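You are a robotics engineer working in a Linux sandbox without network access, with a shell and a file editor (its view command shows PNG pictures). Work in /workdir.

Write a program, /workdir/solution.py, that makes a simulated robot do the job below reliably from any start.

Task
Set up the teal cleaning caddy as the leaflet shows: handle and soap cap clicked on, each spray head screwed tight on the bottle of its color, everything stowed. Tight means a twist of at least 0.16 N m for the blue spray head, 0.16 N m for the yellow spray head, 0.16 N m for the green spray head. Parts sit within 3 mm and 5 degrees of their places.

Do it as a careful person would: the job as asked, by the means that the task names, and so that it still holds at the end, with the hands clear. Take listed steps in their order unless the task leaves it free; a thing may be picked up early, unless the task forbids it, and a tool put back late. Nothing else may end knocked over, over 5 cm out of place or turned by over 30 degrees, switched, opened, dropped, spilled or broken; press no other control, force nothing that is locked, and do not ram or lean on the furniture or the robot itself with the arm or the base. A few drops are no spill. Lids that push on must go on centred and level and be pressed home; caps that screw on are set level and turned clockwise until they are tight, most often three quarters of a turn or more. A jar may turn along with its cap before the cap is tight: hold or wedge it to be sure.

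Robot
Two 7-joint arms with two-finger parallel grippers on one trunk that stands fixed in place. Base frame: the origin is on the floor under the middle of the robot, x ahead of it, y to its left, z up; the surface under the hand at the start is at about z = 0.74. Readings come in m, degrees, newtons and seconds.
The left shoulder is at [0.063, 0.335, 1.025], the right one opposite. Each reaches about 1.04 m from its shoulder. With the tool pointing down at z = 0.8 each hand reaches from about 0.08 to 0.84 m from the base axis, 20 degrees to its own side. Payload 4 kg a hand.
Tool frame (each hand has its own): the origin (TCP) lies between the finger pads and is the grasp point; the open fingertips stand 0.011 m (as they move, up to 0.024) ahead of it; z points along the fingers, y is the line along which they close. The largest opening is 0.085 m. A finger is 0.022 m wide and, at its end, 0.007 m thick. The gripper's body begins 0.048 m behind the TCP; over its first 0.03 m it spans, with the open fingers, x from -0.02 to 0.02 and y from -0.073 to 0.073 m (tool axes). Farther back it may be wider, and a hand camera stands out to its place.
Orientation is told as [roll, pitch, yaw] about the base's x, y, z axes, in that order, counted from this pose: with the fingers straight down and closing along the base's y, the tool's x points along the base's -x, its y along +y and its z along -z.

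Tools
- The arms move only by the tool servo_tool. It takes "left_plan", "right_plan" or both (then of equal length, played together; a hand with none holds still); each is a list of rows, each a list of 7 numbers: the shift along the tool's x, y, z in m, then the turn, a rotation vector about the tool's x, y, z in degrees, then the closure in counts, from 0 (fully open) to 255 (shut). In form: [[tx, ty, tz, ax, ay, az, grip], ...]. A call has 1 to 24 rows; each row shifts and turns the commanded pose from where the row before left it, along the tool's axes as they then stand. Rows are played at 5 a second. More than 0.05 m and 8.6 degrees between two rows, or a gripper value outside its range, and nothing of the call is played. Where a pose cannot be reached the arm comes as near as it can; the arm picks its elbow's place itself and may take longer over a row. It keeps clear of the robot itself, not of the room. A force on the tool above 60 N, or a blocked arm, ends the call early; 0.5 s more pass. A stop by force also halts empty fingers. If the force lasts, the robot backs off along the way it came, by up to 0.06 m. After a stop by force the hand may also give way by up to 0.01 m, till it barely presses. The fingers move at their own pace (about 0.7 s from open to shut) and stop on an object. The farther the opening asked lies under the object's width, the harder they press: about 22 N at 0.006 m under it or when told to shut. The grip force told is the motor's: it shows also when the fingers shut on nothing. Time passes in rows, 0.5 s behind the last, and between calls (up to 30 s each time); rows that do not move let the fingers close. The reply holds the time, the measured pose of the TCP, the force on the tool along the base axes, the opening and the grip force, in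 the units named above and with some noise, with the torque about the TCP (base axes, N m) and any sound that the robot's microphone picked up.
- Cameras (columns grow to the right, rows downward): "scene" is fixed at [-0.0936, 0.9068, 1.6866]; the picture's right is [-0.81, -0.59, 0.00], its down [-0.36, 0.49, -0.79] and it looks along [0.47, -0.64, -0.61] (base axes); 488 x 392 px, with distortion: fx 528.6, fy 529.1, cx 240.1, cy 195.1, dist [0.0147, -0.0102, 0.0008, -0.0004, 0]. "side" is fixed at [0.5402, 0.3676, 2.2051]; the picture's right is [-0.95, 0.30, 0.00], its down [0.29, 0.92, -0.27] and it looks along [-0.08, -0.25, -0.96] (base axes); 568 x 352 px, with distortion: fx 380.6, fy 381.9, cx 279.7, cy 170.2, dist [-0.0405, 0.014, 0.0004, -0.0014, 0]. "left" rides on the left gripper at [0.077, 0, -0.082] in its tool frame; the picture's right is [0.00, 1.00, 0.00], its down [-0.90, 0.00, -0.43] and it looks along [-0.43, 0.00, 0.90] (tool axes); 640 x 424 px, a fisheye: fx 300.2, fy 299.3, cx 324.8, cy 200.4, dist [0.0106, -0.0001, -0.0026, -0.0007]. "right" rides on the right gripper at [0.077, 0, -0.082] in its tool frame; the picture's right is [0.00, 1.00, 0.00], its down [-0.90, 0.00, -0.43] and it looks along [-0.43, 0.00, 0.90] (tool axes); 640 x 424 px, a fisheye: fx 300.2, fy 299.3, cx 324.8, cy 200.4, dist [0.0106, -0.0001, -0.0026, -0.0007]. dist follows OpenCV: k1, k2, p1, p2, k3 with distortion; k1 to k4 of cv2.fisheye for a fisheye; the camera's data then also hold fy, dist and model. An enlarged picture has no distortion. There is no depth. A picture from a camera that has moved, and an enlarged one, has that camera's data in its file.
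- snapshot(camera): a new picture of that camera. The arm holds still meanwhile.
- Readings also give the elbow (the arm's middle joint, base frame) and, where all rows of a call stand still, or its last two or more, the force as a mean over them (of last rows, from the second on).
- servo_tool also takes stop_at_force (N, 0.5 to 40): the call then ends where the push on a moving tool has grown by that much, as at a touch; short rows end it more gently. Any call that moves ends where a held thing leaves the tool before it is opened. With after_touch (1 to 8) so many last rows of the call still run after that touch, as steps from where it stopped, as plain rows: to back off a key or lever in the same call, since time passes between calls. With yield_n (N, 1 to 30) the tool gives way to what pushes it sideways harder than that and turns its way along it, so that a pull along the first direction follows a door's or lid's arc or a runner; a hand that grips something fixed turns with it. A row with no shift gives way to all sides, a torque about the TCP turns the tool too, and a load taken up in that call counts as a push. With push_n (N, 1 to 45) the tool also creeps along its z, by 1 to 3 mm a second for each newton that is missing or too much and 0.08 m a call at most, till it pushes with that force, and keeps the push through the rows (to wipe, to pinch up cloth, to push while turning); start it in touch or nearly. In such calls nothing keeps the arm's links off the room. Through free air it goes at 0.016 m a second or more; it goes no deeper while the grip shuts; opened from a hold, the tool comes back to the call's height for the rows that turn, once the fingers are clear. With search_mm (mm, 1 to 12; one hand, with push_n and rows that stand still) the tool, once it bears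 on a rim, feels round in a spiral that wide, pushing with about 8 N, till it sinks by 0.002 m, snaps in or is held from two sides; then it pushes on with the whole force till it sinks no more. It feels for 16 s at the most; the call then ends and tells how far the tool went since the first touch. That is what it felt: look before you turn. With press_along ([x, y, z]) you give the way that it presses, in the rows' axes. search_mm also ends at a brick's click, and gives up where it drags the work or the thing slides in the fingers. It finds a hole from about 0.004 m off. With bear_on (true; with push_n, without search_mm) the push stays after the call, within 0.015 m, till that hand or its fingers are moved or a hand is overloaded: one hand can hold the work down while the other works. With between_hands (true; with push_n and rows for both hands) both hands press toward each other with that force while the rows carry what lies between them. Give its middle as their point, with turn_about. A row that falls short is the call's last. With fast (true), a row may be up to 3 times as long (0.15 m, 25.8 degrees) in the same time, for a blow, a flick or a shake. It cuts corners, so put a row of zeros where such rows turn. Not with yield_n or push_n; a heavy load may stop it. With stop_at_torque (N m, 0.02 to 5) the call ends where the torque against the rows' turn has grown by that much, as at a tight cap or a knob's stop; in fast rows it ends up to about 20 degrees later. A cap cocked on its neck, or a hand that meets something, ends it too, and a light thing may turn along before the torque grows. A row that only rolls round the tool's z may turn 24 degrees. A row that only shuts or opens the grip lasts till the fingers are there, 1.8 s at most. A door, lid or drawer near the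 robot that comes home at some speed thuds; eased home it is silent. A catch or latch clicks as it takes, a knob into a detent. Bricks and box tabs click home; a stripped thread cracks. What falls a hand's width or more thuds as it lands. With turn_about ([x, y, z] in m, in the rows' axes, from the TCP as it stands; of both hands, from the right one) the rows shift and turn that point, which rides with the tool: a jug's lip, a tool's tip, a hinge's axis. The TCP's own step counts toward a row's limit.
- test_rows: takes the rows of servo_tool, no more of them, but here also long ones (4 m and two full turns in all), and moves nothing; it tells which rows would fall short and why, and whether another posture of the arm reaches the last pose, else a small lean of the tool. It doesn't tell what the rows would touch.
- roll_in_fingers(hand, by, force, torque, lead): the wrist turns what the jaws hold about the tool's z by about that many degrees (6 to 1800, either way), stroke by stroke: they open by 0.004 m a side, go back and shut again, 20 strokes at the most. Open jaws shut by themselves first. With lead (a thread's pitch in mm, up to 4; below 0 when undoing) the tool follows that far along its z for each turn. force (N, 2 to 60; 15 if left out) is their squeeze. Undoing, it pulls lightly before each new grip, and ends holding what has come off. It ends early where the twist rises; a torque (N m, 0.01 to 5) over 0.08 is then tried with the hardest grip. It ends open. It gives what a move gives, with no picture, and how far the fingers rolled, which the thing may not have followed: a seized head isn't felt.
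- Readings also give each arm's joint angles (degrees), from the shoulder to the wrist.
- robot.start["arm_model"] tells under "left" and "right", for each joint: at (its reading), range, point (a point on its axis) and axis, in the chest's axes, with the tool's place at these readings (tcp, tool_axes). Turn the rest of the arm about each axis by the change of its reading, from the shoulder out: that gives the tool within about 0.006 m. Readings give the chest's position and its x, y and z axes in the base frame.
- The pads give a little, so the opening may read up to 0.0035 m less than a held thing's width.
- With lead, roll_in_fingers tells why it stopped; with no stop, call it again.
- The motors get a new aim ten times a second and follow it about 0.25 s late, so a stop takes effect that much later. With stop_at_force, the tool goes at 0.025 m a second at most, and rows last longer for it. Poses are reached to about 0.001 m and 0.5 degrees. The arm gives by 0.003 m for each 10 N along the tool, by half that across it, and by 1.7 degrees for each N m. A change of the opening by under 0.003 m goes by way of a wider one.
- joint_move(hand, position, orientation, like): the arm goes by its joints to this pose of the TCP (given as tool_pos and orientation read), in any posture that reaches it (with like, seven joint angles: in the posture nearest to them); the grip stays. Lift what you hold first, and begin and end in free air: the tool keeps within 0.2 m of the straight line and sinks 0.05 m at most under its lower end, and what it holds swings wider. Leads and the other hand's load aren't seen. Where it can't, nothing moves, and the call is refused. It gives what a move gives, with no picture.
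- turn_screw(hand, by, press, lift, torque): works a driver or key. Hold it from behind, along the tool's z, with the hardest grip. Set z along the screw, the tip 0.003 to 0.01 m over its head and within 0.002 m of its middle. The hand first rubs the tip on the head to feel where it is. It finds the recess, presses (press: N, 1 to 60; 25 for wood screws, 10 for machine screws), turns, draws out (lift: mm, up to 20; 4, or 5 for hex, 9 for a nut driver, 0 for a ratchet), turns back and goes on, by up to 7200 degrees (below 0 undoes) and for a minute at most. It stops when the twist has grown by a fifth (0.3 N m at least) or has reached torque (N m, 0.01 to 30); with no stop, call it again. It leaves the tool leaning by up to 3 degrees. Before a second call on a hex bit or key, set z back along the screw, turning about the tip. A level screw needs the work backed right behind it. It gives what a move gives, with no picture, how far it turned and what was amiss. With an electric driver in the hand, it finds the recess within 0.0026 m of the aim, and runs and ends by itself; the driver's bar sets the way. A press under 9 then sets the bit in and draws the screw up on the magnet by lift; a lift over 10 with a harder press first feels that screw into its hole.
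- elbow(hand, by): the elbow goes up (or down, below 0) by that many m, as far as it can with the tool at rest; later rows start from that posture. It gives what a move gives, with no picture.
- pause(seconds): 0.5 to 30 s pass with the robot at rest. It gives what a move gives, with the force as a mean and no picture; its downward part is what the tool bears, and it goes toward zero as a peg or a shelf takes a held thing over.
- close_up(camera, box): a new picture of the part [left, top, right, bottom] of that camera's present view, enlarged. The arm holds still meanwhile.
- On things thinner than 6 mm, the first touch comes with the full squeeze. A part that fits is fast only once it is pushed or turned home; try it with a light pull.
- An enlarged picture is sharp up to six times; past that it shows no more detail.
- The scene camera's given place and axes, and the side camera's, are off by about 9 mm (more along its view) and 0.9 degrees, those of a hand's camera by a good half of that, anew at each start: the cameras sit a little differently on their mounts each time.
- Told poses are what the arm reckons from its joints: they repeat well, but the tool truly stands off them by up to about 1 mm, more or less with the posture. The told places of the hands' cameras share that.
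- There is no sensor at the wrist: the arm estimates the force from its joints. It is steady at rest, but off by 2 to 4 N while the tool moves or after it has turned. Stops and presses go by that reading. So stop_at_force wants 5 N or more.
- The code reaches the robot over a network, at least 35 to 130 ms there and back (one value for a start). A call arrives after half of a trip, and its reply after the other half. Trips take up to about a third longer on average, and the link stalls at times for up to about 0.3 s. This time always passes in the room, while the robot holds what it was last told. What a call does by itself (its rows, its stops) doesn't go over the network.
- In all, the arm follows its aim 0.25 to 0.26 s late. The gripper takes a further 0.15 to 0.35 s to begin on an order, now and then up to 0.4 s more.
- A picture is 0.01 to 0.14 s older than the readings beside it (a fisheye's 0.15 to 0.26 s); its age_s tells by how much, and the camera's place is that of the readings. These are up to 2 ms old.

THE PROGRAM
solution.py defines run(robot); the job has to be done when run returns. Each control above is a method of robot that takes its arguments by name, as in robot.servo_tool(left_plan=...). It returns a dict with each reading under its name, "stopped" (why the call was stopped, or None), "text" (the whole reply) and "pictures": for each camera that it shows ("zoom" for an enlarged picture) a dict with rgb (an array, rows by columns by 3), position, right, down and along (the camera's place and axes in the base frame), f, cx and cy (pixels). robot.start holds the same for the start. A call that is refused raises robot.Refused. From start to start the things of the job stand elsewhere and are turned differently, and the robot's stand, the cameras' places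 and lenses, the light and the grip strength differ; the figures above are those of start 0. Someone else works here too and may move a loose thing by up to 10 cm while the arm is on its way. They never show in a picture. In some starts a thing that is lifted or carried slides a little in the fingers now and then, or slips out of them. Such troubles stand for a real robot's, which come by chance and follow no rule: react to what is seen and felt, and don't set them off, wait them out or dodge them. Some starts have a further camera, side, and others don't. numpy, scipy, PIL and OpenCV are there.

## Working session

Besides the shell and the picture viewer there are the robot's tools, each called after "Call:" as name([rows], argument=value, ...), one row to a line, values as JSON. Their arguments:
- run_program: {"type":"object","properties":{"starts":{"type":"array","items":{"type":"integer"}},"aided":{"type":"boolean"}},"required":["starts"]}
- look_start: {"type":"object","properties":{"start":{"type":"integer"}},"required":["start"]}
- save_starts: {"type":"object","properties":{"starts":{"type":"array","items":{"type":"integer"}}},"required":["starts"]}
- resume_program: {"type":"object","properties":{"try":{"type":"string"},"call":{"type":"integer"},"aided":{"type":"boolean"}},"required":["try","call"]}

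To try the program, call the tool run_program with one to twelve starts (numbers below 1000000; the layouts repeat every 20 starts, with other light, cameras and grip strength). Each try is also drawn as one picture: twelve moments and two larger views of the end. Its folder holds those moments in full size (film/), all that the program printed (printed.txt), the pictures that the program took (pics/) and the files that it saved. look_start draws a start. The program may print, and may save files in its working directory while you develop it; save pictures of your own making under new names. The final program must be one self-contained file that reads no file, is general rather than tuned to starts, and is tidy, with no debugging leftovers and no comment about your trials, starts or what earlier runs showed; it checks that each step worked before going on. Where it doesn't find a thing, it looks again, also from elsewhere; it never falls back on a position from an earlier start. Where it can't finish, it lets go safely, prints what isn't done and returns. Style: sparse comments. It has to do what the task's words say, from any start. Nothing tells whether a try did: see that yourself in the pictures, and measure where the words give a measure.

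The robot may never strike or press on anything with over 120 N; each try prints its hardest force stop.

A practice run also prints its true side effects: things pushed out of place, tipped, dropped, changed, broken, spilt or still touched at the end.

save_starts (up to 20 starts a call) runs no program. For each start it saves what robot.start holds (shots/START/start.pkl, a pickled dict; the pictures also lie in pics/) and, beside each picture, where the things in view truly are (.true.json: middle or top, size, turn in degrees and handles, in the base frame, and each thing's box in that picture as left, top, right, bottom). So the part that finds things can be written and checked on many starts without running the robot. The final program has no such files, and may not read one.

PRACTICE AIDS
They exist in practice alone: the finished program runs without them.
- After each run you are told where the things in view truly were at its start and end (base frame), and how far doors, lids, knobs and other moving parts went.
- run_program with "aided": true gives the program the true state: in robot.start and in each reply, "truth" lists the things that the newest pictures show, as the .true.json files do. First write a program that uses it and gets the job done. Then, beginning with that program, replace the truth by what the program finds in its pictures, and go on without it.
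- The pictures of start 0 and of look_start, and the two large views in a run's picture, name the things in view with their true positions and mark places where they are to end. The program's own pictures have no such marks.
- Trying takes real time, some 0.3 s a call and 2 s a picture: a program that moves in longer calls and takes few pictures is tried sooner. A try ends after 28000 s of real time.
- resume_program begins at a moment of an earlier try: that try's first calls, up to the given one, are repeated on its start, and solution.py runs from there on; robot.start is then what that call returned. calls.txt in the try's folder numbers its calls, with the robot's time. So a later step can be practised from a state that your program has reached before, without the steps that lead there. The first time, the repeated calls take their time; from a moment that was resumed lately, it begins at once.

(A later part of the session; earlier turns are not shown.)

```bash
cd /workdir && cat src/b_vision.py
```

```text
# ---------------------------------------------------------------- pictures

CAMERA = np.array([0.077, 0.0, -0.082])
LENS = frame(CAMERA, (0, -25.5, 0)) @ spin(90)
MOUNT_SLACK = (0.005, 0.005, 0.005, 0.4, 0.4, 0.4)
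TONE_AXES = np.array([[1 / 3, 1 / 3, 1 / 3], [1, -1, 0], [0, 1, -1]], np.float32)
TONE_SLACK = np.array([0.15, 0.04, 0.04], np.float32)
TONES = {  # ranges of lightness, red over green and green over blue, as logarithms relative to the table
    "table": ((-0.4, 0.4), (-0.015, 0.015), (-0.03, 0.03)),
    "teal": ((-1.4, 0.0), (-1.6, -0.42), (-0.24, -0.08)),
    "blue": ((-1.1, 0.0), (-0.8, -0.25), (-0.9, -0.42)),
    "yellow": ((-0.9, 0.2), (0.0, 0.17), (0.45, 1.8)),
    "green": ((-1.2, 0.1), (-0.9, -0.3), (0.18, 0.9)),
    "purple": ((-0.8, 0.3), (0.0, 0.2), (-0.75, -0.33)),
    "orange": ((-1.1, 0.0), (0.24, 0.5), (0.22, 0.8)),
    "cream": ((-0.5, 0.2), (-0.05, 0.03), (0.09, 0.2)),
    "bristle": ((-0.8, 0.15), (-0.04, 0.03), (0.1, 0.27)),
    "wood": ((-0.9, -0.15), (0.08, 0.15), (0.1, 0.21)),
    "white": ((-0.35, 0.8), (-0.17, -0.06), (-0.21, -0.08)),
    "black": ((-3.0, -0.75), (-0.17, -0.03), (-0.21, -0.02)),
    "brown": ((-1.6, -0.56), (0.03, 0.11), (-0.15, -0.005)),
}
ROOM_COLOURS, PALE = ("white", "black", "brown", "wood"), ("white", "cream", "bristle")
DIRECTIONS = unit(np.array(list(itertools.product(range(-2, 3), range(-2, 3), range(2))), float))


class View:
    """One picture of a hand's camera. The mount is the camera's correction, in the tool frame."""

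    def __init__(self, picture, hand):
        self.lens, self.hand, self.tool = picture, hand, hand.pose.copy()
        self.gripper = Thing("gripper", self.tool, gripper_shape(round(hand.width * 1000), False))
        self.image = cv2.GaussianBlur(picture["rgb"].astype(np.float32), (0, 0), 0.7)
        self.maps, self.off_table = {}, np.zeros(self.image.shape[:2], bool)
        if hand.table is None:
            hand.table = self.table_colour()
        self.tone = np.log((self.image + 10) / hand.table) @ TONE_AXES.T

    def table_colour(self):
        x, y = np.meshgrid(np.arange(0.35, 0.8, 0.012), np.arange(-0.6, 0.6, 0.012))
        spots = self.project(np.c_[x.ravel(), y.ravel(), np.full(x.size, TABLE)])
        seen = np.log(self.sample(self.image, spots[self.framed(spots)]) + 10)
        usual = np.median(seen, axis=0)
        for share in (0.5, 0.25):
            usual = np.median(seen[np.argsort(norm(seen - usual, axis=1))[:int(len(seen) * share) + 1]], axis=0)
        return np.exp(usual)

    @property
    def camera(self):
        return self.tool @ self.hand.mount @ LENS

    def project(self, points):
        local = carry(inv(self.camera).astype(points.dtype), points)
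        x, y, z = local[..., 0], local[..., 1], local[..., 2]
        r = np.hypot(x, y) + 1e-9
        angle = np.arctan2(r, z)
        a2 = np.minimum(angle * angle, 2)
        k1, k2, k3, k4 = map(float, self.lens["dist"])
        scale = angle * (1 + a2 * (k1 + a2 * (k2 + a2 * (k3 + a2 * k4)))) / r
        return np.stack([self.lens["f"] * scale * x + self.lens["cx"], self.lens["fy"] * scale * y + self.lens["cy"]], -1)

    def framed(self, spots, margin=2):
        height, width = self.image.shape[:2]
        u, v = spots[..., 0], spots[..., 1]
        within = (u - self.lens["cx"]) ** 2 + (v - self.lens["cy"]) ** 2 < (1.11 * self.lens["f"] - margin) ** 2
        return within & (u > margin) & (v > margin) & (u < width - 1 - margin) & (v < height - 1 - margin)

    @staticmethod
    def sample(image, spots):
        grid = spots.astype(np.float32).reshape(len(spots), -1, 2)
        values = cv2.remap(image, grid[..., 0], grid[..., 1], cv2.INTER_LINEAR, borderMode=cv2.BORDER_REPLICATE)
        return values.reshape(spots.shape[:-1] + image.shape[2:])

    def likeness(self, colour):
        """For each pixel, how well it has that colour, from 0 to 1."""
        if colour not in self.maps:
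            low, high = np.array(TONES[colour], np.float32).T
            off = np.maximum(low - self.tone, self.tone - high).clip(0) / TONE_SLACK
            self.maps[colour] = np.exp(-0.5 * (off * off).sum(-1)).astype(np.float32)
        return self.maps[colour]

    def covered(self, thing):
        mask = np.zeros(self.image.shape[:2], np.uint8)
        eye = self.camera
        for i, piece in enumerate(thing.shape.pieces):
            points = carry(thing.pose, np.r_[piece.corners, thing.shape.points[thing.shape.owner == i]])
            points = points[unit(points - eye[:3, 3]) @ eye[:3, 2] > 0.25]
            if len(points) > 2 and piece.colour != "table":
                cv2.fillConvexPoly(mask, cv2.convexHull(self.project(points).round().astype(np.int32)), 1)
        return cv2.dilate(mask, np.ones((3, 3), np.uint8)).astype(bool)

    def witness(self, colours, things):
        """For each colour, how much each pixel counts. Where a known thing shows, only a colour that it
        hasn't tells anything: that something stands before it. Any thing's shade may look brown."""
        weights = {colour: (~self.covered(self.gripper)).astype(np.float32) for colour in colours}
        for mask, own in [(self.off_table, ROOM_COLOURS)] + [(self.covered(t), t.shape.patches) for t in things]:
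            for colour, weight in weights.items():
                weight[mask] *= 0 if colour in (*own, "brown") else self.likeness(colour)[mask]
        return weights

    def sight(self, colours, things):
        """The like for a thing that may lie on the others, with how far each pixel sees."""
        lens, (height, width) = self.lens, self.image.shape[:2]
        matrix = np.array([[lens["f"], 0, lens["cx"]], [0, lens["fy"], lens["cy"]], [0, 0, 1]])
        pixels = np.stack(np.meshgrid(np.arange(0.5, width, 2), np.arange(0.5, height, 2)), -1)
        flat = cv2.fisheye.undistortPoints(pixels.reshape(1, -1, 2), matrix, np.array(lens["dist"], float))[0]
        depth, _, owners = cast(self.camera[:3, 3], carry(self.camera, np.c_[flat, np.ones(len(flat))]), things)

        def spread(values):
            return cv2.resize(values.reshape(pixels.shape[:2]).astype(np.float32), (width, height), interpolation=0)

        weights = self.witness(colours, [])
        for colour, weight in weights.items():
            alike = [owners == t for t in things if colour in (*t.shape.patches, "brown")]
            weight *= 1 - cv2.dilate(spread(np.any([owners == self, *alike], axis=0)), np.ones((5, 5)))
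        return {**weights, "depth": spread(depth) + 0.003}


def outline(view, thing, others):
    """Points on the thing's visible colour edges, the way out of each, and the colour within."""
    eye = view.camera[:3, 3]
    scene = [thing, *others] + ([] if thing is view.gripper else [view.gripper])
    points, outward, sources = [], [], []
    for piece in thing.shape.pieces:
        corners = carry(thing.pose, piece.corners)
        ahead = unit(corners.mean(0) - eye)
        rays = corners - eye
        if piece.rough or (rays @ ahead).min() < 0.01:
            continue
        across = unit(np.cross(ahead, (0.31, 0.53, 0.79)))
        flat = rays @ np.c_[across, np.cross(ahead, across)] / (rays @ ahead)[:, None]
        ring = cv2.convexHull(flat.astype(np.float32), returnPoints=False).ravel()
        ring = np.r_[ring, ring[0]]
        run = np.r_[0, np.cumsum(norm(np.diff(flat[ring], axis=0), axis=1))]
        at = np.arange(0.003, run[-1], max(2.5 / view.lens["f"], run[-1] / 120))
        i = np.searchsorted(run, at) - 1
        a, b = corners[ring[i]], corners[ring[i + 1]]
        p = a + (b - a) * ((at - run[i]) / (run[i + 1] - run[i]))[:, None]
        points.append(p)
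        outward.append(side_of(p - eye, b - a, p - corners.mean(0)))
        sources += [piece] * len(p)
    if not points:
        return np.zeros((0, 3)), np.zeros((0, 3)), np.array([])
    points, outward = np.concatenate(points), np.concatenate(outward)
    step = outward * (1.2 / view.lens["f"] * norm(points - eye, axis=1))[:, None]
    depth, hits, owners = cast(eye, np.r_[points - step, points + 1.5 * step], scene)
    keep = np.array([within is own and (beyond is None or beyond.colour not in (own.colour, "any"))
                     for own, within, beyond in zip(sources, hits, hits[len(points):])])
    colours = np.array([s.colour for s in sources], object)
    if thing.shape.marks:  # at a graze the glossy walls mirror the table; their tops show light against the deck
        behind = depth.reshape(2, -1) - norm(points - eye, axis=1)
        lip = (hits[:len(points)] == sources) & (owners[len(points):] == thing) & (behind[1] > 0.012)
        keep = (keep | lip) & (behind[0] > -5 * norm(step, axis=1))
        colours[lip] = "rim"
    points, outward, colours = points[keep], outward[keep], colours[keep]
    if thing.shape.marks:
        rim, inward = carry(thing.pose, thing.shape.marks[0]), thing.shape.marks[1] @ thing.pose[:3, :3].T
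        depth, _, owners = cast(eye, np.r_[rim - 0.001 * inward, rim + 0.002 * inward], scene)
        free = ((owners == thing) & (depth > np.tile(norm(rim - eye, axis=1), 2) - 0.003)).reshape(2, -1).all(0)
        keep = free & ((unit(eye - rim) * inward).sum(1) < 0.03)
        points = np.r_[points, rim[keep]]
        outward = np.r_[outward, side_of(rim - eye, np.cross(inward, thing.pose[:3, 2]), inward)[keep]]
        colours = np.r_[colours, ["rim"] * keep.sum()]
    return points, outward, colours


def side_of(rays, tangents, toward):
    n = unit(np.cross(rays, tangents))
    return n * np.sign((n * toward).sum(1))[:, None]


def edges(view, thing, others, span):
    """Seeks the outline's edges within span pixels. Gives the points, how many pixels each edge lies
    outside its point, how clear it is, and the pixels that it moves for each metre of the point.
    Pixels count less close up, where the models are coarser than the picture."""
    points, outward, colours = outline(view, thing, others)
    spots = view.project(points)
    keep = view.framed(spots, 4)
    if keep.sum() < 8:
        return np.zeros((0, 3)), np.zeros(0), np.zeros(0), np.zeros((0, 3))
    points, outward, colours, spots = points[keep], outward[keep], colours[keep], spots[keep]
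    tangent = unit(view.project(points + 1e-5 * np.cross(outward, unit(points - view.camera[:3, 3]))) - spots)
    across = tangent[:, ::-1] * (1, -1)
    gain = ((view.project(points + 1e-5 * outward) - spots) * across).sum(1) / 1e-5
    across *= np.sign(gain)[:, None]
    steps = np.arange(-span - 6, span + 6.1, 0.5)
    lines = spots[:, None] + steps[:, None] * across[:, None]
    shades = sum(view.sample(view.image, lines + t * tangent[:, None]) for t in (-0.8, 0, 0.8)) / 3 / view.hand.table
    change = np.zeros(lines.shape[:2])
    change[:, 1:-1] = norm((shades[:, 2:] - shades[:, :-2]) @ TONE_AXES.T * (0.5, 1, 1), axis=2)
    fitting = (np.roll(shades, 2, 1).sum(2) > np.roll(shades, -2, 1).sum(2)).astype(float)
    for colour in set(colours) - {"rim"}:
        like = view.sample(view.likeness(colour), lines[colours == colour])
        within = np.maximum(np.roll(like, 3, 1), np.roll(like, 5, 1))
        fitting[colours == colour] = within * (1 - 0.9 * np.minimum(np.roll(like, -3, 1), np.roll(like, -5, 1)))
    peak = (change >= np.roll(change, 1, 1)) & (change >= np.roll(change, -1, 1))
    clear = change ** 2 / (change ** 2 + 0.025 ** 2) * (0.15 + 0.85 * fitting)
    rows, centre = np.arange(len(points)), np.zeros(len(points))
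    if span > 3:
        shifts = np.array([s for s in itertools.product(np.arange(-span, span + 0.1), repeat=2) if norm(s) <= span])
        ridge = cv2.GaussianBlur(clear * peak * (1 + change), (9, 1), 2)
        votes = ridge[rows, np.rint(2 * (shifts @ across.T - steps[0])).astype(int)].mean(1)
        centre = across @ shifts[np.argmax(votes * (1 - 0.1 * (norm(shifts, axis=1) / span) ** 2))]
    apart = abs(steps - centre[:, None])
    merit = clear * peak * np.sqrt(change) * np.exp(-0.5 * (apart / min(span, 2.5)) ** 2) * (apart < 3.4)
    best = merit.argmax(1).clip(1, len(steps) - 2)
    a, b, c = (change[rows, best + k] for k in (-1, 0, 1))
    offsets = steps[best] + 0.25 * np.clip((a - c) / np.minimum(a - 2 * b + c, -1e-9), -1, 1)
    doubt = np.hypot(1, 0.0004 * gain)
    return points, offsets / doubt, clear[rows, best] * (merit[rows, best] > 0), outward * (abs(gain) / doubt)[:, None]


def adjust(views, loose, fixed, spans=(7, 3, 2, 2), hands=()):
    """Fits the models to the edges. loose maps each thing to a frame and how far it may shift (m) and turn
    (degrees) in it. The camera mounts of the given hands are fitted too, held by their finger pads."""
    frames = [pivot for pivot, _ in loose.values()]
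    spread = np.concatenate([s for _, s in loose.values()] + [MOUNT_SLACK for _ in hands])
    total = np.zeros(len(spread))

    def levers(pivot, points, gain):
        return np.c_[gain @ pivot[:3, :3], np.radians(np.cross(points - pivot[:3, 3], gain) @ pivot[:3, :3])]

    for span in spans:
        rows, offsets, weights = [], [], []
        for view in views:
            for k, thing in enumerate([*loose, *([view.gripper] if hands else [])]):
                own = thing is view.gripper
                others = [] if own else [t for t in (*loose, *fixed) if t is not thing]
                points, offset, clear, gain = edges(view, thing, others, span * (3 if own and span > 3 else 1))
                row = np.zeros((len(points), len(total)))
                if not own:
                    row[:, 6 * k:6 * k + 6] = levers(frames[k], points, gain)
                if view.hand in hands:
                    m = 6 * (len(loose) + hands.index(view.hand))
                    row[:, m:m + 6] = -levers(view.tool @ frame(CAMERA), points, gain)
                rows.append(row * spread)
                offsets.append(offset)
                weights.append(clear / (0.2 ** 2 * (len(points) + 30)))
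        rows, offsets, weights = map(np.concatenate, (rows, offsets, weights))
        step = np.zeros(len(total))
        for scale in np.geomspace(2 * span, max(0.4, span / 5), 6):
            weighted = rows.T * (weights / (1 + ((offsets - rows @ step) / scale) ** 2))
            step = np.linalg.solve(weighted @ rows + np.eye(len(total)), weighted @ offsets - total)
        total += step
        moves = [frame(s[:3], s[3:]) for s in (step * spread).reshape(-1, 6)]
        for thing, pivot, move in zip(loose, frames, moves):
            thing.pose = pivot @ move @ inv(pivot) @ thing.pose
        for hand, move in zip(hands, moves[len(loose):]):
            hand.mount = frame(CAMERA) @ move @ frame(-CAMERA) @ hand.mount


def find_mount(views):
    """A first measure of a camera's mount, from where the open fingers show in its pictures."""
    view, light = views[0], np.max([v.tone[..., 0] for v in views], axis=0)
    points, outward, _ = outline(view, view.gripper, [])
    shifts = np.array(list(itertools.product(np.linspace(-0.021, 0.021, 29), repeat=3)))
    moved = points[::2] - (shifts @ view.tool[:3, :3].T)[:, None]
    within, beyond = (view.sample(light, view.project(moved + k * outward[::2])) for k in (-0.0012, 0.0012))
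    view.hand.mount = frame(shifts[np.clip(beyond - within, -0.6, 0.6).mean(1).argmax()])
    adjust(views, {}, [], (3, 3, 2), [view.hand])


def match(shape, poses, views, masks, count, lenient=False, doubt=0.04):
    """How well the pictures' colours fit the shape at each of the poses; if lenient, only those that show.
    The more doubt, the more of the shape has to show."""
    turns, shifts = poses[:, :3, :3].transpose(0, 2, 1).astype(np.float32), poses[:, None, :3, 3].astype(np.float32)
    scores, shares = [], []
    for colour, patch in shape.patches.items():
        patch = patch[:max(5, count // len(shape.patches))]
        points = shape.points[patch].astype(np.float32) @ turns + shifts
        normals = shape.normals[patch].astype(np.float32) @ turns
        sums = np.zeros((2, 2, len(poses)))
        for view, mask in zip(views, masks):
            back = view.camera[:3, 3].astype(np.float32) - points
            distance = np.sqrt(np.einsum("ijk,ijk->ij", back, back))
            facing = np.einsum("ijk,ijk->ij", back, normals) / distance
            probes = [(0, facing > 0.15)] + ([(1, abs(facing) < 0.3)] if count > 20 and not shape.flat else [])
            for beside, used in probes:
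                which, far = np.nonzero(used)[0], distance[used]
                pixels = view.project(points[used] + normals[used] * (beside * (0.004 + 0.008 * far[:, None])))
                framed = view.framed(pixels)
                u, v = (pixels[framed] + 0.5).astype(int).T
                weight = mask[colour][v, u] * np.minimum(0.4 / far[framed], 1) ** 2
                if "depth" in mask:
                    weight *= far[framed] < mask["depth"][v, u]
                if lenient and not beside:
                    weight *= np.minimum(2 * facing[used][framed], 1) ** 3
                for total, values in zip(sums[beside], (weight * view.likeness(colour)[v, u], weight)):
                    total += np.bincount(which[framed], values, len(poses))
        unseen = doubt * len(patch) * (0.1 if lenient else 1)
        minor = "depth" in masks[0] and colour in PALE and len(shape.patches) > 1
        within, around = (sums[:, 0] + [[0.4 * unseen * minor], [0]]) / (sums[:, 1] + unseen)
        scores.append(0.03 + within * (1 - 0.8 * around))
        shares.append(sums[0, 1] / len(patch) * len(shape.patches[colour]) ** 0.5 + 1e-6 if lenient else 1 - 0.6 * minor)
    return np.exp(np.average(np.log(scores), 0, shares))


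def hiding(view, thing, others):
    """Those of the others that stand between the camera and a good part of the thing."""
    points = carry(thing.pose, thing.shape.points[:60])
    eye = view.camera[:3, 3]
    depth, _, owners = cast(eye, points, others)
    ahead = owners[depth < norm(points - eye, axis=1) - 0.002]
    return [t for t in others if (ahead == t).sum() > 3]


def agreement(thing, views, others):
    """The share of the thing's outline that shows where it should, and the points in it. Edges that run
    along a shift would fit anyway, so the worst direction counts most."""
    _, offsets, clear, gain = map(np.concatenate, zip(*[edges(view, thing, others, 2) for view in views]))
    found = np.minimum(2 * clear, 1) * np.exp(-(offsets / 1.1) ** 2)
    overall = found.sum() / (len(found) + 15)
    weights = (DIRECTIONS @ unit(gain).T) ** 4
    return np.sqrt(overall * ((weights @ found + 5 * overall) / (weights.sum(1) + 5)).min()), len(found)


def support(thing, views, others, lenient=True):
    """How well the pictures bear the thing out where it is thought to be, from 0 to 1, and on how many points."""
    outlines, count = agreement(thing, views, others)
    masks = [view.witness(thing.shape.patches, hiding(view, thing, others)) for view in views]
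    colours, share = match(thing.shape, thing.pose[None], views, masks, 300, lenient)[0], 0.25 if lenient else 0.5
    support.parts = outlines, colours
    return outlines ** (1 - share) * colours ** share, count


def resting(thing):
    """The freedom of a thing that stands on something level, or lies anyhow."""
    if thing.tilt > 1:
        return frame(thing.middle), (0.01, 0.01, 0.0015, 2, 2, 10)
    return frame(thing.place), (0.01, 0.01, 0.0005, 0.02, 0.02, 10 if thing.shape.repeat else 0.01)


def unbound(thing):
    return thing.pose @ frame(thing.shape.middle), (0.005, 0.005, 0.005, 6, 6, 6 if thing.shape.repeat else 0.01)


def placed(stance, spots):
    poses = np.tile(np.eye(4), (len(spots), 1, 1))
    poses[:, :3, :3] = Rotation.from_rotvec(spots[:, 2:] * UP, degrees=True).as_matrix()
    poses[:, :2, 3] = spots[:, :2]
    return poses @ stance


def search(name, stance, area, views, others):
    """Seeks a thing in the area (x from, x to, y from, y to). Gives the best find and its support."""
    shape = SHAPES[name]
    step = np.clip(shape.radius / 9, 0.005, 0.014)
    repeat = shape.repeat
    yaws = np.arange(-120, -59, 5) if name == "leaflet" else np.arange(0, repeat, 15) if repeat else [0]
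    grid = np.array(np.meshgrid(np.arange(*area[:2], step), np.arange(*area[2:], step))).reshape(2, -1).T
    for other in others:
        middles = np.c_[grid, np.full(len(grid), carry(stance, shape.middle)[2])]
        grid = grid[other.shape.distance(carry(inv(other.pose), middles)) > 0.005 if other.name != "stand" else ...]
    spots = np.c_[np.repeat(grid, len(yaws), axis=0), np.tile(yaws, len(grid))]
    masks = [view.witness(shape.patches, others) for view in views]

    def best(spots, count, keep):
        scores = np.concatenate([match(shape, placed(stance, spots[i:i + 5000]), views, masks, count)
                                 for i in range(0, len(spots), 5000)])
        order = np.argsort(-scores)[:keep]
        return spots[order], scores[order]

    finds = [(None, 0)]
    if not len(spots):
        return finds[0]
    for count, keep in ((np.clip(2500000 // len(spots), 12, 60), 4000), (75, 700), (200, 400)):
        spots, scores = best(spots, count, keep)
    rng, top = np.random.default_rng(0), scores[0]
    for attempt in range(int(0.4 / shape.radius) + 6):
        if not len(spots) or scores[0] < max(0.5 * top, 0.1) or (attempt > 1 and max(s for _, s in finds) > 0.62):
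            break
        spot = spots[0]
        for width in (1, 0.5, 0.25):
            nearby = spot + rng.normal(size=(60, 3)) * (step, step, 10 * bool(repeat)) * width
            spot = best(np.r_[[spot], nearby], 240, 1)[0][0]
        for flip in (0, 180) if name == "caddy" else (0,):
            thing = Thing(name, frame((*spot[:2], 0), (0, 0, spot[2] + flip)) @ stance)
            adjust(views, {thing: resting(thing)}, others, (8, 4, 3, 2))
            finds.append((thing, support(thing, views, others, False)[0]))
        turn = abs((spots[:, 2] - spots[0, 2] + repeat / 2) % max(repeat, 1) - repeat / 2)
        apart = (norm(spots[:, :2] - spots[0, :2], axis=1) > 3 * step) | (turn > 25)
        spots, scores = spots[apart], scores[apart]
    search.all = finds[1:]
    return max(finds, key=lambda find: find[1])


def tumbled(shape, area, views, masks, count, rng):
    """Random poses, each with a point of the shape at a spot where the pictures show that point's colour."""
    steps = [np.arange(low, high, 0.007) for low, high in (area[:2], area[2:], (TABLE + 0.007, TABLE + 0.17))]
    spots = np.stack(np.meshgrid(*steps), -1).reshape(-1, 3).astype(np.float32)
    sums = {colour: np.zeros((2, len(spots))) for colour in shape.patches}
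    for view, mask in zip(views, masks):
        pixels = view.project(spots)
        framed = view.framed(pixels)
        u, v = (pixels[framed] + 0.5).astype(int).T
        visible = norm(spots[framed] - view.camera[:3, 3], axis=1) < mask["depth"][v, u]
        for colour, total in sums.items():
            total[:, framed] += visible * mask[colour][v, u] * [view.likeness(colour)[v, u], np.ones(len(u))]
    poses = np.tile(np.eye(4), (len(sums), count // len(sums), 1, 1))
    for batch, (colour, (shown, seen)) in zip(poses, sums.items()):
        odds = (shown / (seen + 1)) ** 6 + 1e-20
        batch[:, :3, :3] = Rotation.from_quat(rng.normal(size=(len(batch), 4))).as_matrix()
        points = shape.points[rng.choice(shape.patches[colour], len(batch))]
        batch[:, :3, 3] = rng.choice(spots, len(batch), p=odds / odds.sum()) - np.einsum("ijk,ik->ij", batch[:, :3, :3], points)
    return poses.reshape(-1, 4, 4)


def search_fallen(name, area, views, others):
    """Seeks a thing that may lie anyhow, also on others. Gives the best find and its support."""
    shape, rng = SHAPES[name], np.random.default_rng(0)
    masks = [view.sight(shape.patches, others) for view in views]
    bulk = np.concatenate([piece.corners for piece in shape.pieces if piece.colour != "any"])

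    def rate(poses, count):
        poses[:, 2, 3] -= np.minimum((poses[:, 2, :3] @ bulk.T).min(1) + poses[:, 2, 3] - TABLE, 0)
        return np.concatenate([match(shape, batch, views, masks, count, doubt=0.25)
                               for batch in np.array_split(poses, len(poses) // 5000 + 1)])

    def jostled(poses, size):
        moves = np.tile(np.eye(4), (len(poses), 1, 1))
        scale = size * rng.uniform(0.2, 1.5, (len(poses), 1))
        moves[:, :3, :3] = Rotation.from_rotvec(rng.normal(size=(len(poses), 3)) * scale, degrees=True).as_matrix()
        moves[:, :3, 3] = rng.normal(size=(len(poses), 3)) * scale * 0.0005
        return poses @ frame(shape.middle) @ moves @ frame(-shape.middle)

    def distinct(poses, scores, count):
        poses = poses[np.argsort(-scores)]
        traits = np.c_[poses[:, :3] @ np.r_[shape.middle, 1] / 0.03, 1.5 * poses[:, :3, 2], poses[:, :3, 0] * bool(shape.repeat)]
        return poses[np.sort(np.unique(traits.round(), axis=0, return_index=True)[1])[:count]]

    def fitted(pose):
        thing = Thing(name, pose)
        for spans in ((7, 4, 3), (3, 2, 2)):
            adjust(views, {thing: unbound(thing)}, others, spans)
        floating = clearance(carry(thing.pose, shape.skin), others, 0.01) > 0.006
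        sunk = clearance(carry(thing.pose, bulk), [t for t in others if t.name not in HOLLOW], 0.01) < -0.006
        colours = match(shape, thing.pose[None], views, masks, 300)[0]
        return thing, np.sqrt(agreement(thing, views, others)[0] * colours) * (0.8 if floating or sunk else 1)

    poses = tumbled(shape, area, views, masks, 30000, rng)
    scores = rate(poses, 40)
    for keep, count, size in ((800, 60, 14), (300, 90, 10), (120, 150, 6), (40, 240, 3)):
        poses = distinct(poses, scores, keep)
        for _ in range(4):
            brood = np.concatenate([poses, jostled(np.tile(poses, (9, 1, 1)), size)])
            rated = rate(brood, count).reshape(10, -1)
            poses, scores = brood[rated.argmax(0) * len(poses) + np.arange(len(poses))], rated.max(0)
    poses = distinct(poses, scores, 12)
    poses, best = [*poses, *poses[:3] @ turned(np.eye(4), (180, 0, 0), shape.middle)], (None, 0)
    for size in (5, 3, 0):
        best = max([best, *map(fitted, poses)], key=lambda find: find[1])
        poses = jostled(np.tile(best[0].pose, (5, 1, 1)), size) if best[1] > 0.25 else []
    return best


def slide_of(load, before, view, others):
    """How far a held thing has slid out of the fingers since the earlier picture, if that can be seen."""
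    twin, places, scores = Thing(load.name, load.pose), [], []
    for last, picture, things in ((view, before, []), (before, view, others)):
        twin.pose = picture.tool @ inv(last.tool) @ twin.pose
        adjust([picture], {twin: (picture.tool @ frame(UP * 0.012), (0.004, 0.0003, 0.004, 0.2, 4, 0.2))}, things, (5, 3, 2))
        places.append(carry(inv(picture.tool), twin.middle)[2])
        scores.append(agreement(twin, [picture], things)[0])
    return places[1] - places[0] if scores[1] > 0.3 * scores[0] else None


def fit_held(load, pads, views, others):
    """Measures a held thing that may have slid or turned between the pads; the last view is from the side."""
    slides = itertools.product(np.linspace(-0.012, 0.012, 9), np.linspace(-0.009, 0.024, 12), range(-60, 61, 4))
    poses = pads @ np.array([frame((x, 0, z), (0, turn, 0)) for x, z, turn in slides]) @ inv(pads) @ load.pose
    scores = match(load.shape, poses, views, [view.witness(load.shape.patches, []) for view in views], 200, True)
    twins = [Thing(load.name, pose) for pose in (load.pose, *poses[np.argsort(-scores)[:15:3]])]
    for twin in twins:
        adjust(views[-1:], {twin: (pads, (0.004, 0.0001, 0.004, 0.1, 5, 0.1))}, others, (7, 3))
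        adjust(views, {twin: (pads, (0.002, 0.0002, 0.002, 0.3, 2, 0.3))}, others, (3, 2, 2))
    score, best = max(((support(twin, views, others)[0], twin) for twin in twins), key=lambda find: find[0])
    return best.pose, score


def find_table(views):
    """The table's top, as a thin slab."""
    cell, origin = 0.01, np.array([0.1, -1.1])
    grid = np.stack(np.meshgrid(np.arange(120), np.arange(220)), -1) * cell + origin
    points = np.concatenate([grid, np.full(grid.shape[:2] + (1,), TABLE)], -1)
    seen = total = 0
    for view in views:
        pixels = view.project(points)
        weight = view.framed(pixels) * (1 - view.sample(view.covered(view.gripper).astype(np.float32), pixels))
        weight /= norm(points - view.camera[:3, 3], axis=2) ** 2
        seen, total = seen + weight * view.sample(view.likeness("table"), pixels), total + weight
    mask = cv2.morphologyEx((seen > 0.55 * total + 0.2).astype(np.uint8), cv2.MORPH_OPEN, np.ones((5, 5), np.uint8))
    corners = cv2.boxPoints(cv2.minAreaRect(cv2.findNonZero(mask))) * cell + origin
    slab = Piece("any", [(1000 * x, 1000 * y, z) for x, y in corners for z in (-1, 0)], True)
    return Thing("table", frame(UP * TABLE), Shape(slab, spacing=0.03))
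```

```bash
cd /workdir && cat dev/v2.py; ls runs/034_start30/pics | sed -n '1,200p' | tr '\n' ' ' | cut -c1-1500; export OMP_NUM_THREADS=1 OPENBLAS_NUM_THREADS=1; python3 dev/v2.py 034_30:251 034_30:252 034_30:304 034_30:305
```

```text
"""v2.py RUN:call ... crops of looks (env BOX,K,COLS,RAW)"""
from rv import *
ims=[]; k=float(os.environ.get('K',1)); a,b,c,d=map(int,os.environ.get('BOX','0,0,640,424').split(',')); runs={}
for x in sys.argv[1:]:
    r,n=x.split(':'); r=os.path.basename(glob.glob('/workdir/runs/'+r.replace('_','_start'))[0]); R=runs.setdefault(r,Run(r))
    i=[j for j,l in enumerate(R.looks) if l['n']>=int(n)][0]; v,T,st=R.look(i)
    im=draw(v,[] if os.environ.get('RAW') else list(T.values()),k=2)[2*b:2*d,2*a:2*c]; im=cv2.resize(im,None,fx=k/2,fy=k/2,interpolation=cv2.INTER_AREA)
    cv2.putText(im,'%s:%d'%(r[-3:],st['n']),(3,14),0,0.5,(0,255,255),1); ims.append(im)
cv2.imwrite('/workdir/dev/t.png',mont(ims,int(os.environ.get('COLS',4))))
000_left.json 000_left.png 000_right.json 000_right.png 000_scene.json 000_scene.png 000_side.json 000_side.png 002_left.json 002_left.png 005_left.json 005_left.png 008_left.json 008_left.png 010_right.json 010_right.png 013_right.json 013_right.png 016_right.json 016_right.png 022_right.json 022_right.png 027_right.json 027_right.png 029_right.json 029_right.png 041_right.json 041_right.png 045_right.json 045_right.png 051_right.json 051_right.png 055_right.json 055_right.png 060_right.json 060_right.png 062_right.json 062_right.png 070_right.json 070_right.png 071_left.json 071_left.png 079_right.json 079_right.png 088_right.json 088_right.png 089_left.json 089_left.png 098_right.json 098_right.png 105_right.json 105_right.png 113_right.json 113_right.png 122_left.json 122_left.png 126_left.json 126_left.png 128_left.json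 128_left.png 136_left.json 136_left.png 141_left.json 141_left.png 147_left.json 147_left.png 152_left.json 152_left.png 156_left.json 156_left.png 158_left.json 158_left.png 163_left.json 163_left.png 168_left.json 168_left.png 175_left.json 175_left.png 178_left.json 178_left.png 183_left.json 183_left.png 185_left.json 185_left.png 192_left.json 192_left.png 197_left.json 197_left.png 204_left.json 204_left.png 209_left.json 209_left.png 214_left.json 214_left.png 216_left.json 216_left.png 227_left.json 227_left.png 232_left.json 232_left.png 241_right.json 241_right.png 249_left.json 249_left.png 252_left.json 252_left.png 256_left.json 256_left.png 
```

```bash
cd /workdir && export OMP_NUM_THREADS=1 OPENBLAS_NUM_THREADS=1; cat dev/rv.py | head -40; COLS=2 python3 dev/v2.py 034_30:251 034_30:252 034_30:304 034_30:305
```

```text
"""replay of looks: R=Run('019_start2'); v,T,st=R.look(i)"""
from off import *
import os,json
class Run:
    def __init__(s,name):
        s.dir=f'/workdir/runs/{name}'; s.steps,s.looks=pickle.load(open(s.dir+'/state.pkl','rb'))
        s.files=sorted(f for f in glob.glob(s.dir+'/pics/*.png') if not os.path.basename(f).startswith('000') and ('left' in f or 'right' in f))[-len(s.looks):]
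    def index(s,n): return [l['n'] for l in s.looks].index(n)
    def look(s,i):
        st=s.looks[i]; h=types.SimpleNamespace(**[h for h in st['hands'] if h['name']==st['hand']][0])
        v=View(dict(st['lens'],rgb=cv2.imread(s.files[i])[:,:,::-1].copy()),h)
        if st['table'] is not None: v.off_table=~v.covered(Thing('table',frame(UP*TABLE),Shape(Piece('any',1000*st['table'],True),spacing=0.03)))
        return v,{k:Thing(k,p.copy()) for k,p in (st['things'] or {}).items() if k not in (st.get('lost') or ())},st
if __name__=='__main__':
    R=Run(sys.argv[1]); k=float(os.environ.get('K',1)); ims=[]
    for n in sys.argv[2:]:
        v,T,st=R.look(R.index(int(n))); im=draw(v,list(T.values()) if not os.environ.get('RAW') else [],k=2)
        if os.environ.get('BOX'): a,b,c,d=[2*int(x) for x in os.environ['BOX'].split(',')]; im=im[b:d,a:c]
        im=cv2.resize(im,None,fx=k/2,fy=k/2,interpolation=cv2.INTER_AREA) if k!=2 else im.copy()
        cv2.putText(im,n,(3,14),0,0.5,(0,255,255),1); ims.append(im)
    cv2.imwrite('/workdir/dev/t.png',mont(ims,int(os.environ.get('COLS',2))))
```

View /workdir/dev/t.png

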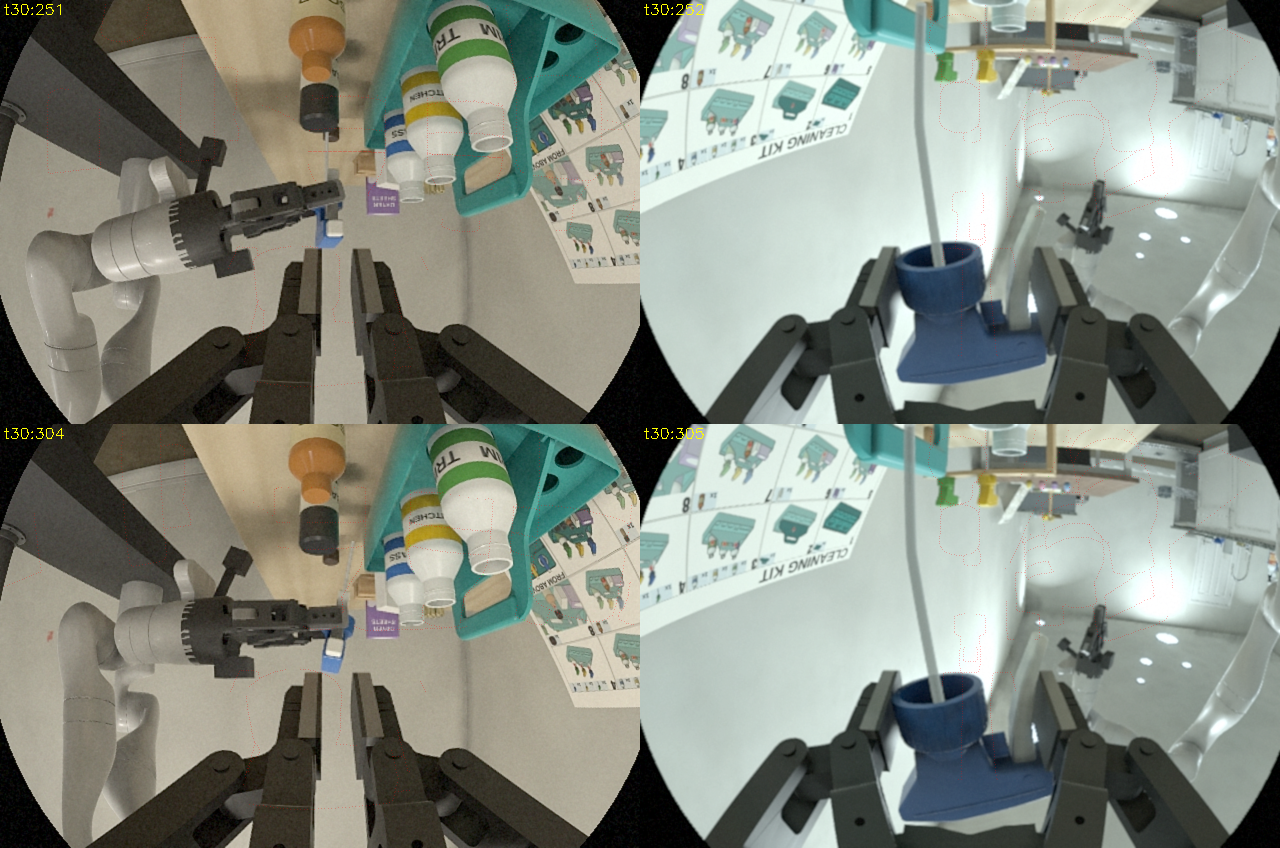

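```bash
cd /workdir && for d in runs/02[5-9]* runs/03*; do n=$(grep -cE "note .*(head|handle).*seated False" $d/log.txt); l=$(grep -E "seek (.* head|handle) -> True.*tilt [0-9]{2,3}\." $d/log.txt | head -1); if [ -n "$l" ]; then echo "== $d"; grep -E "seek (.* head|handle) -> True.*tilt [0-9]{2,3}\.|inspect .*(head|handle) base|TROUBLE the .*(head|handle)|SET_ASIDE|TIGHTEN|plan_move (.*head|handle).* w [3-9][0-9]|CRASH" $d/log.txt | sed -E 's/ +/ /g; s/err \[[^]]*\]//' | cut -c1-130 | awk -v a="$(echo $l | awk '{print $1}')" '$1>=a' | head -9; fi; done
```

```text
== runs/030_start87
 278 559 seek green head -> True  yaw 0.9 tilt 99.0/100
 292 599 seek green head -> True  yaw -0.2 tilt 99.4/100
 292 599 plan_move green head 0.109 0.02 -> (8.135 right pitch 41 w 80 open 85 roll 33) 
 309 642 inspect right -> 0.557 green head base [ 2.2 -0.1 -1.3] turn [0.1 1.4 0. ]  yaw -1.1 tilt 1.4/1
 325 671 TIGHTEN green head
== runs/030_start90
 228 453 seek yellow head -> True  yaw -0.8 tilt 97.6/100
 243 498 seek yellow head -> True  yaw -0.4 tilt 100.6/100
 243 498 plan_move yellow head 0.025 0.02 -> (27.04 left pitch 13 w 80 open 85 roll 6) 
 255 529 TROUBLE the yellow head isn't where it was
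 269 558 seek yellow head -> True  yaw -1.0 tilt 100.3/100
 282 604 seek yellow head -> True  yaw -1.2 tilt 101.0/100
 282 604 TROUBLE the yellow head can't be taken where it seems to be
 297 649 seek yellow head -> True  yaw -0.9 tilt 99.7/100
 311 696 seek yellow head -> True  yaw -1.1 tilt 100.5/100
== runs/031_start70
 272 589 seek green head -> True  yaw -0.6 tilt 80.1/79
 282 622 seek green head -> True  yaw 3.8 tilt 79.3/79
 282 622 TROUBLE the green head is hemmed in
 318 714 seek green head -> True  yaw 0.0 tilt 79.9/79
 330 749 seek green head -> True  yaw 0.7 tilt 79.2/79
 348 803 inspect left -> 0.4495 green head base [-0.5 0. 0.6] turn [-0. 0.9 0. ]  yaw -0.9 tilt 0.8/0
 357 825 TROUBLE the green head has slid
 371 870 inspect left -> 0.5099 green head base [ 2.9 -0. 1.5] turn [ 0. 0.5 -0. ]  yaw -0.2 tilt 0.4/0
 392 910 TIGHTEN green head
== runs/034_start30
 209 364 seek blue head -> True  yaw -1.4 tilt 101.3/100
 227 410 seek blue head -> True  yaw 0.2 tilt 99.1/100
 227 410 plan_move blue head 0.109 0.02 -> (8.739 right pitch 25 w 59 open 85 roll 28) 
 254 468 inspect right -> 0.3383 blue head base [ 4.4 0. -11.7] turn [ 0. 12.4 -0. ]  yaw -0.8 tilt 12.3/3
 283 521 TROUBLE the blue head didn't go in
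 307 566 inspect right -> 0.1946 blue head base [0. 0. 0.] turn [ 0. 0. -0.]  yaw 1.3 tilt 0.2/13
 347 633 TROUBLE the blue head didn't go in
 373 680 inspect right -> 0.1809 blue head base [0. 0. 0.] turn [ 0. 0. -0.]  yaw 3.9 tilt 0.2/13
 391 716 TROUBLE the blue head met something
== runs/034_start38
 350 682 seek green head -> True  yaw -72.7 tilt 95.2/97
 365 720 seek green head -> True  yaw -8.8 tilt 96.9/97
 365 720 TROUBLE the green head is hemmed in
 376 767 seek green head -> True  yaw -7.4 tilt 97.9/97
 394 812 seek green head -> True  yaw -8.1 tilt 97.1/97
 394 812 TROUBLE the green head is hemmed in
 403 856 seek green head -> True  yaw -3.9 tilt 97.8/97
 425 909 seek green head -> True  yaw -6.8 tilt 98.0/97
 425 909 TROUBLE the green head is hemmed in
== runs/034_start39
 283 692 seek blue head -> True  yaw 0.5 tilt 54.8/55
 300 742 seek blue head -> True  yaw -0.0 tilt 54.4/55
 325 800 inspect left -> 0.6019 blue head base [ 1.1 -0. 1. ] turn [-0. 0.1 -0. ]  yaw 0.3 tilt 0.2/0
 338 821 TIGHTEN blue head
 370 902 TROUBLE the green head isn't where it was
 415 1002 TIGHTEN green head
 463 1142 TIGHTEN green head
 829 1861 SET_ASIDE left
 946 2103 CRASH Traceback (most recent call last):
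== runs/034_start51
 207 383 seek blue head -> True  yaw 0.6 tilt 87.7/90
 221 424 seek blue head -> True  yaw 0.9 tilt 87.6/90
 221 424 plan_move blue head 0.025 0.02 -> (27.66 left pitch 15 w 58 open 85 roll -112) 
 245 502 inspect left -> 0.5078 blue head base [ 0.8 -0. -2.2] turn [-0. 1.8 -0. ]  yaw 0.0 tilt 1.7/2
 245 502 SET_ASIDE left
 269 567 seek blue head -> True  yaw -0.2 tilt 97.6/100
 284 608 seek blue head -> True  yaw 0.3 tilt 102.2/100
 284 608 plan_move blue head 0.025 0.02 -> (25.5 right pitch 5 w 58 open 85 roll -44) 
 306 679 inspect right -> 0.5145 blue head base [-0.3 -0. 1. ] turn [-0. -1.8 0. ]  yaw 1.7 tilt 1.8/2grep: runs/032_start70/log.txt: No such file or directory
grep: runs/032_start70/log.txt: No such file or directory
grep: runs/033_start70/log.txt: No such file or directory
grep: runs/033_start70/log.txt: No such file or directory
```

```bash
cd /workdir && sed -n '/^SHAPES/,$p' src/a_shapes.py | head -90; grep -n "def head_shape" -A22 src/a_shapes.py; grep -n "def gripper_shape" -A32 src/a_shapes.py
```

```text
SHAPES = {
    "caddy": caddy_shape(),
    "leaflet": leaflet_shape(),
    "handle": handle_shape(),
    **{f"{c} head": head_shape(c) for c in COLOURS},
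    **{f"{c} bottle": bottle_shape(c) for c in COLOURS},
    "dryer box": box_shape(),
    "soap": Shape(Piece("orange", lathe((0, 16), (2, 18), (29, 18))), Piece("cream", lathe((29, 18.3), (69, 18.3))),
                  Piece("orange", lathe((69, 18), (76, 18), (81, 16), (90, 9))),
                  Piece("orange", lathe((90, 9), (101, 9), (102, 8)))),
    "bag roll": Shape(Piece("black", lathe((0, 14.5), (2.5, 17), (31, 17))),
                      Piece("white", lathe((31, 17.3), (62, 17.3))),
                      Piece("black", lathe((62, 16.8), (92, 16.8), (95, 14)))),
    "eraser": Shape(Piece("white", block(12, 25, (0, 95), 1.7)), repeat=180),
    "brush": Shape(Piece("wood", lathe((0, 12.5), (2, 14), (38, 14), (52, 11))),
                   Piece("wood", lathe((52, 11), (66, 17), (76, 17))),
                   Piece("bristle", lathe((76, 15), (98, 17.2)), True)),
    "soap cap": Shape(Piece("brown", lathe((0, 13), (18.5, 13), (20, 11.5))), spacing=0.0025),
    "stand": stand_shape(),
    "holder": Shape(Piece("wood", block(80, 32, (0, 5.5)), True), Piece("wood", block(80, 14, (0, 36)), True),
                    spacing=0.012),
}


def finger_reach(width):
    """How far the fingertips stand ahead of the TCP."""
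    return np.sqrt(0.0575 ** 2 - (min(width, 0.09) / 2 - 0.0055) ** 2) - 0.033


@functools.lru_cache(maxsize=None)
def gripper_shape(opening, whole=True):
    """The hand in its tool frame, open by that many mm: the whole of it, or what its own camera sees."""
    h, tip = opening / 2, 1000 * finger_reach(opening / 1000)
    corner = [(6 + 5 * np.sin(a), 5 - 5 * np.cos(a)) for a in np.linspace(0, np.pi / 2, 5)] + [(11, 37)]
    pad = [(x, y, tip - behind) for y in (h, h + 7) for w, behind in corner for x in (-w, w)]
    back = block(7, (h + 7, h + 7.5), (tip - 6, tip - 5)) + block(7, (h + 3, h + 17), (tip - 38, tip - 37))
    knuckle = block(14, (h + 1, h + 18), (tip - 40, tip - 38)) + block(10, (h + 22, h + 32), (tip - 56, tip - 45))
    link = block(20, (h + 2, h + 14), (tip - 50, tip - 39)) + block(20, (7, 20), (-82, -72))
    outer = block(10, (h + 20, h + 32), (tip - 56, tip - 50)) + block(10, (30, 62 + h / 7), (-92, -62 - h / 2))
    finger = [(pad, False), (back, True), (knuckle, True), (link, True), (outer, True)]
    body = [block(20, 38, (-80, -63)) + block(37, 42, (-140, -85)), lathe((-140, 46), (-340, 46), sides=10),
            block((78, 104), 19, (-116, -86)), block((40, 85), 14, (-150, -110))]
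    return Shape(*[Piece("black", c, rough) for corners, rough in finger for c in (corners, mirrored(corners, 1))],
                 *[Piece("black", c, True) for c in (body if whole else body[:1])], spacing=0.007)


class Thing:
    def __init__(self, name, pose, shape=None):
        self.name, self.pose, self.shape = name, pose, shape or SHAPES[name]

    @property
    def place(self):
        return self.pose[:3, 3]

    @property
    def middle(self):
        return carry(self.pose, self.shape.middle)

    @property
    def tilt(self):
        return lean_of(self.pose)


def cast(origin, targets, things):
    """The first piece on each ray from origin through targets, with its distance and its thing."""
    rays = unit(targets - origin)
    depth = np.full(len(rays), np.inf)
    pieces, owners = np.full(len(rays), None), np.full(len(rays), None)
    for thing in things:
        to = thing.middle - origin
        near = np.flatnonzero(norm(to - np.maximum(rays @ to, 0)[:, None] * rays, axis=1) < thing.shape.radius)
        if len(near):
            start, local = carry(inv(thing.pose), origin), rays[near] @ thing.pose[:3, :3]
            for piece in thing.shape.pieces:
                along = piece.hit(start, local)
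                first = along < depth[near]
                depth[near[first]], pieces[near[first]], owners[near[first]] = along[first], piece, thing
    return depth, pieces, owners


def clearance(points, things, enough):
    """The least distance from the points to the things and to the table, up to enough."""
    least = min(enough, points[:, 2].min() - TABLE)
    for thing in things:
        near = points[norm(points - thing.middle, axis=1) < thing.shape.radius + enough]
        if len(near):
            near = carry(inv(thing.pose), near)
            for piece in thing.shape.pieces:
                close = near[((near > piece.low - enough) & (near < piece.high + enough)).all(1)]
                if len(close):
203:def head_shape(colour):
204-    """The origin is the middle of the collar's lower rim; the nozzle points along -x."""
205-    hood = plate(9.7, (-41, 38), (-41, 55), (-38, 56), (3, 59.8), (24, 57.2), (27, 54.5), (26, 51), (14, 35), (-16, 35))
206-    hood += plate(8.3, (-38, 57.3), (3, 61), (23, 58.5))
207-    return Shape(Piece(colour, lathe((0, 17), (17, 17), (19, 15))),
208-                 Piece(colour, plate(9.7, (-13, 19), (13, 19), (14, 35), (-16, 35))), Piece(colour, hood),
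209-                 Piece("white", block((-53, -41), 6.5, (40, 53), 1.5)),
210-                 Piece("white", plate(5.5, (-34, 37), (-25, 37), (-29, 10), (-39, -12), (-43, -11)), True),
211-                 Piece("any", lathe((0, 2), sides=6) + lathe((-100, 2), at=(-6, 0), sides=6), True), repeat=360)
212-
213-
214-def box_shape():
215-    band, oval = block(32, (14.9, 15.8), (3, 22)), np.multiply(lathe((100, 1), (100.8, 1)), (24, 7.3, 1))
216-    return Shape(Piece("purple", block(35, 15, (0, 100), 0.4)),
217-                 *[Piece("white", c, True) for c in (band, mirrored(band, 1), oval)], repeat=180)
218-
219-
220-def stand_shape():
221-    post = block(15, (109, 125), (0, 120))
222-    return Shape(*[Piece("wood", c, True) for c in (block(45, 125, (0, 8)), block(20, 125, (112, 119.5)), post,
223-                                                    mirrored(post, 1))], spacing=0.012)
224-
225-
269:def gripper_shape(opening, whole=True):
270-    """The hand in its tool frame, open by that many mm: the whole of it, or what its own camera sees."""
271-    h, tip = opening / 2, 1000 * finger_reach(opening / 1000)
272-    corner = [(6 + 5 * np.sin(a), 5 - 5 * np.cos(a)) for a in np.linspace(0, np.pi / 2, 5)] + [(11, 37)]
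273-    pad = [(x, y, tip - behind) for y in (h, h + 7) for w, behind in corner for x in (-w, w)]
274-    back = block(7, (h + 7, h + 7.5), (tip - 6, tip - 5)) + block(7, (h + 3, h + 17), (tip - 38, tip - 37))
275-    knuckle = block(14, (h + 1, h + 18), (tip - 40, tip - 38)) + block(10, (h + 22, h + 32), (tip - 56, tip - 45))
276-    link = block(20, (h + 2, h + 14), (tip - 50, tip - 39)) + block(20, (7, 20), (-82, -72))
277-    outer = block(10, (h + 20, h + 32), (tip - 56, tip - 50)) + block(10, (30, 62 + h / 7), (-92, -62 - h / 2))
278-    finger = [(pad, False), (back, True), (knuckle, True), (link, True), (outer, True)]
279-    body = [block(20, 38, (-80, -63)) + block(37, 42, (-140, -85)), lathe((-140, 46), (-340, 46), sides=10),
280-            block((78, 104), 19, (-116, -86)), block((40, 85), 14, (-150, -110))]
281-    return Shape(*[Piece("black", c, rough) for corners, rough in finger for c in (corners, mirrored(corners, 1))],
282-                 *[Piece("black", c, True) for c in (body if whole else body[:1])], spacing=0.007)
283-
284-
285-class Thing:
286-    def __init__(self, name, pose, shape=None):
287-        self.name, self.pose, self.shape = name, pose, shape or SHAPES[name]
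288-
289-    @property
290-    def place(self):
291-        return self.pose[:3, 3]
292-
293-    @property
294-    def middle(self):
295-        return carry(self.pose, self.shape.middle)
296-
297-    @property
298-    def tilt(self):
299-        return lean_of(self.pose)
300-
301-
```

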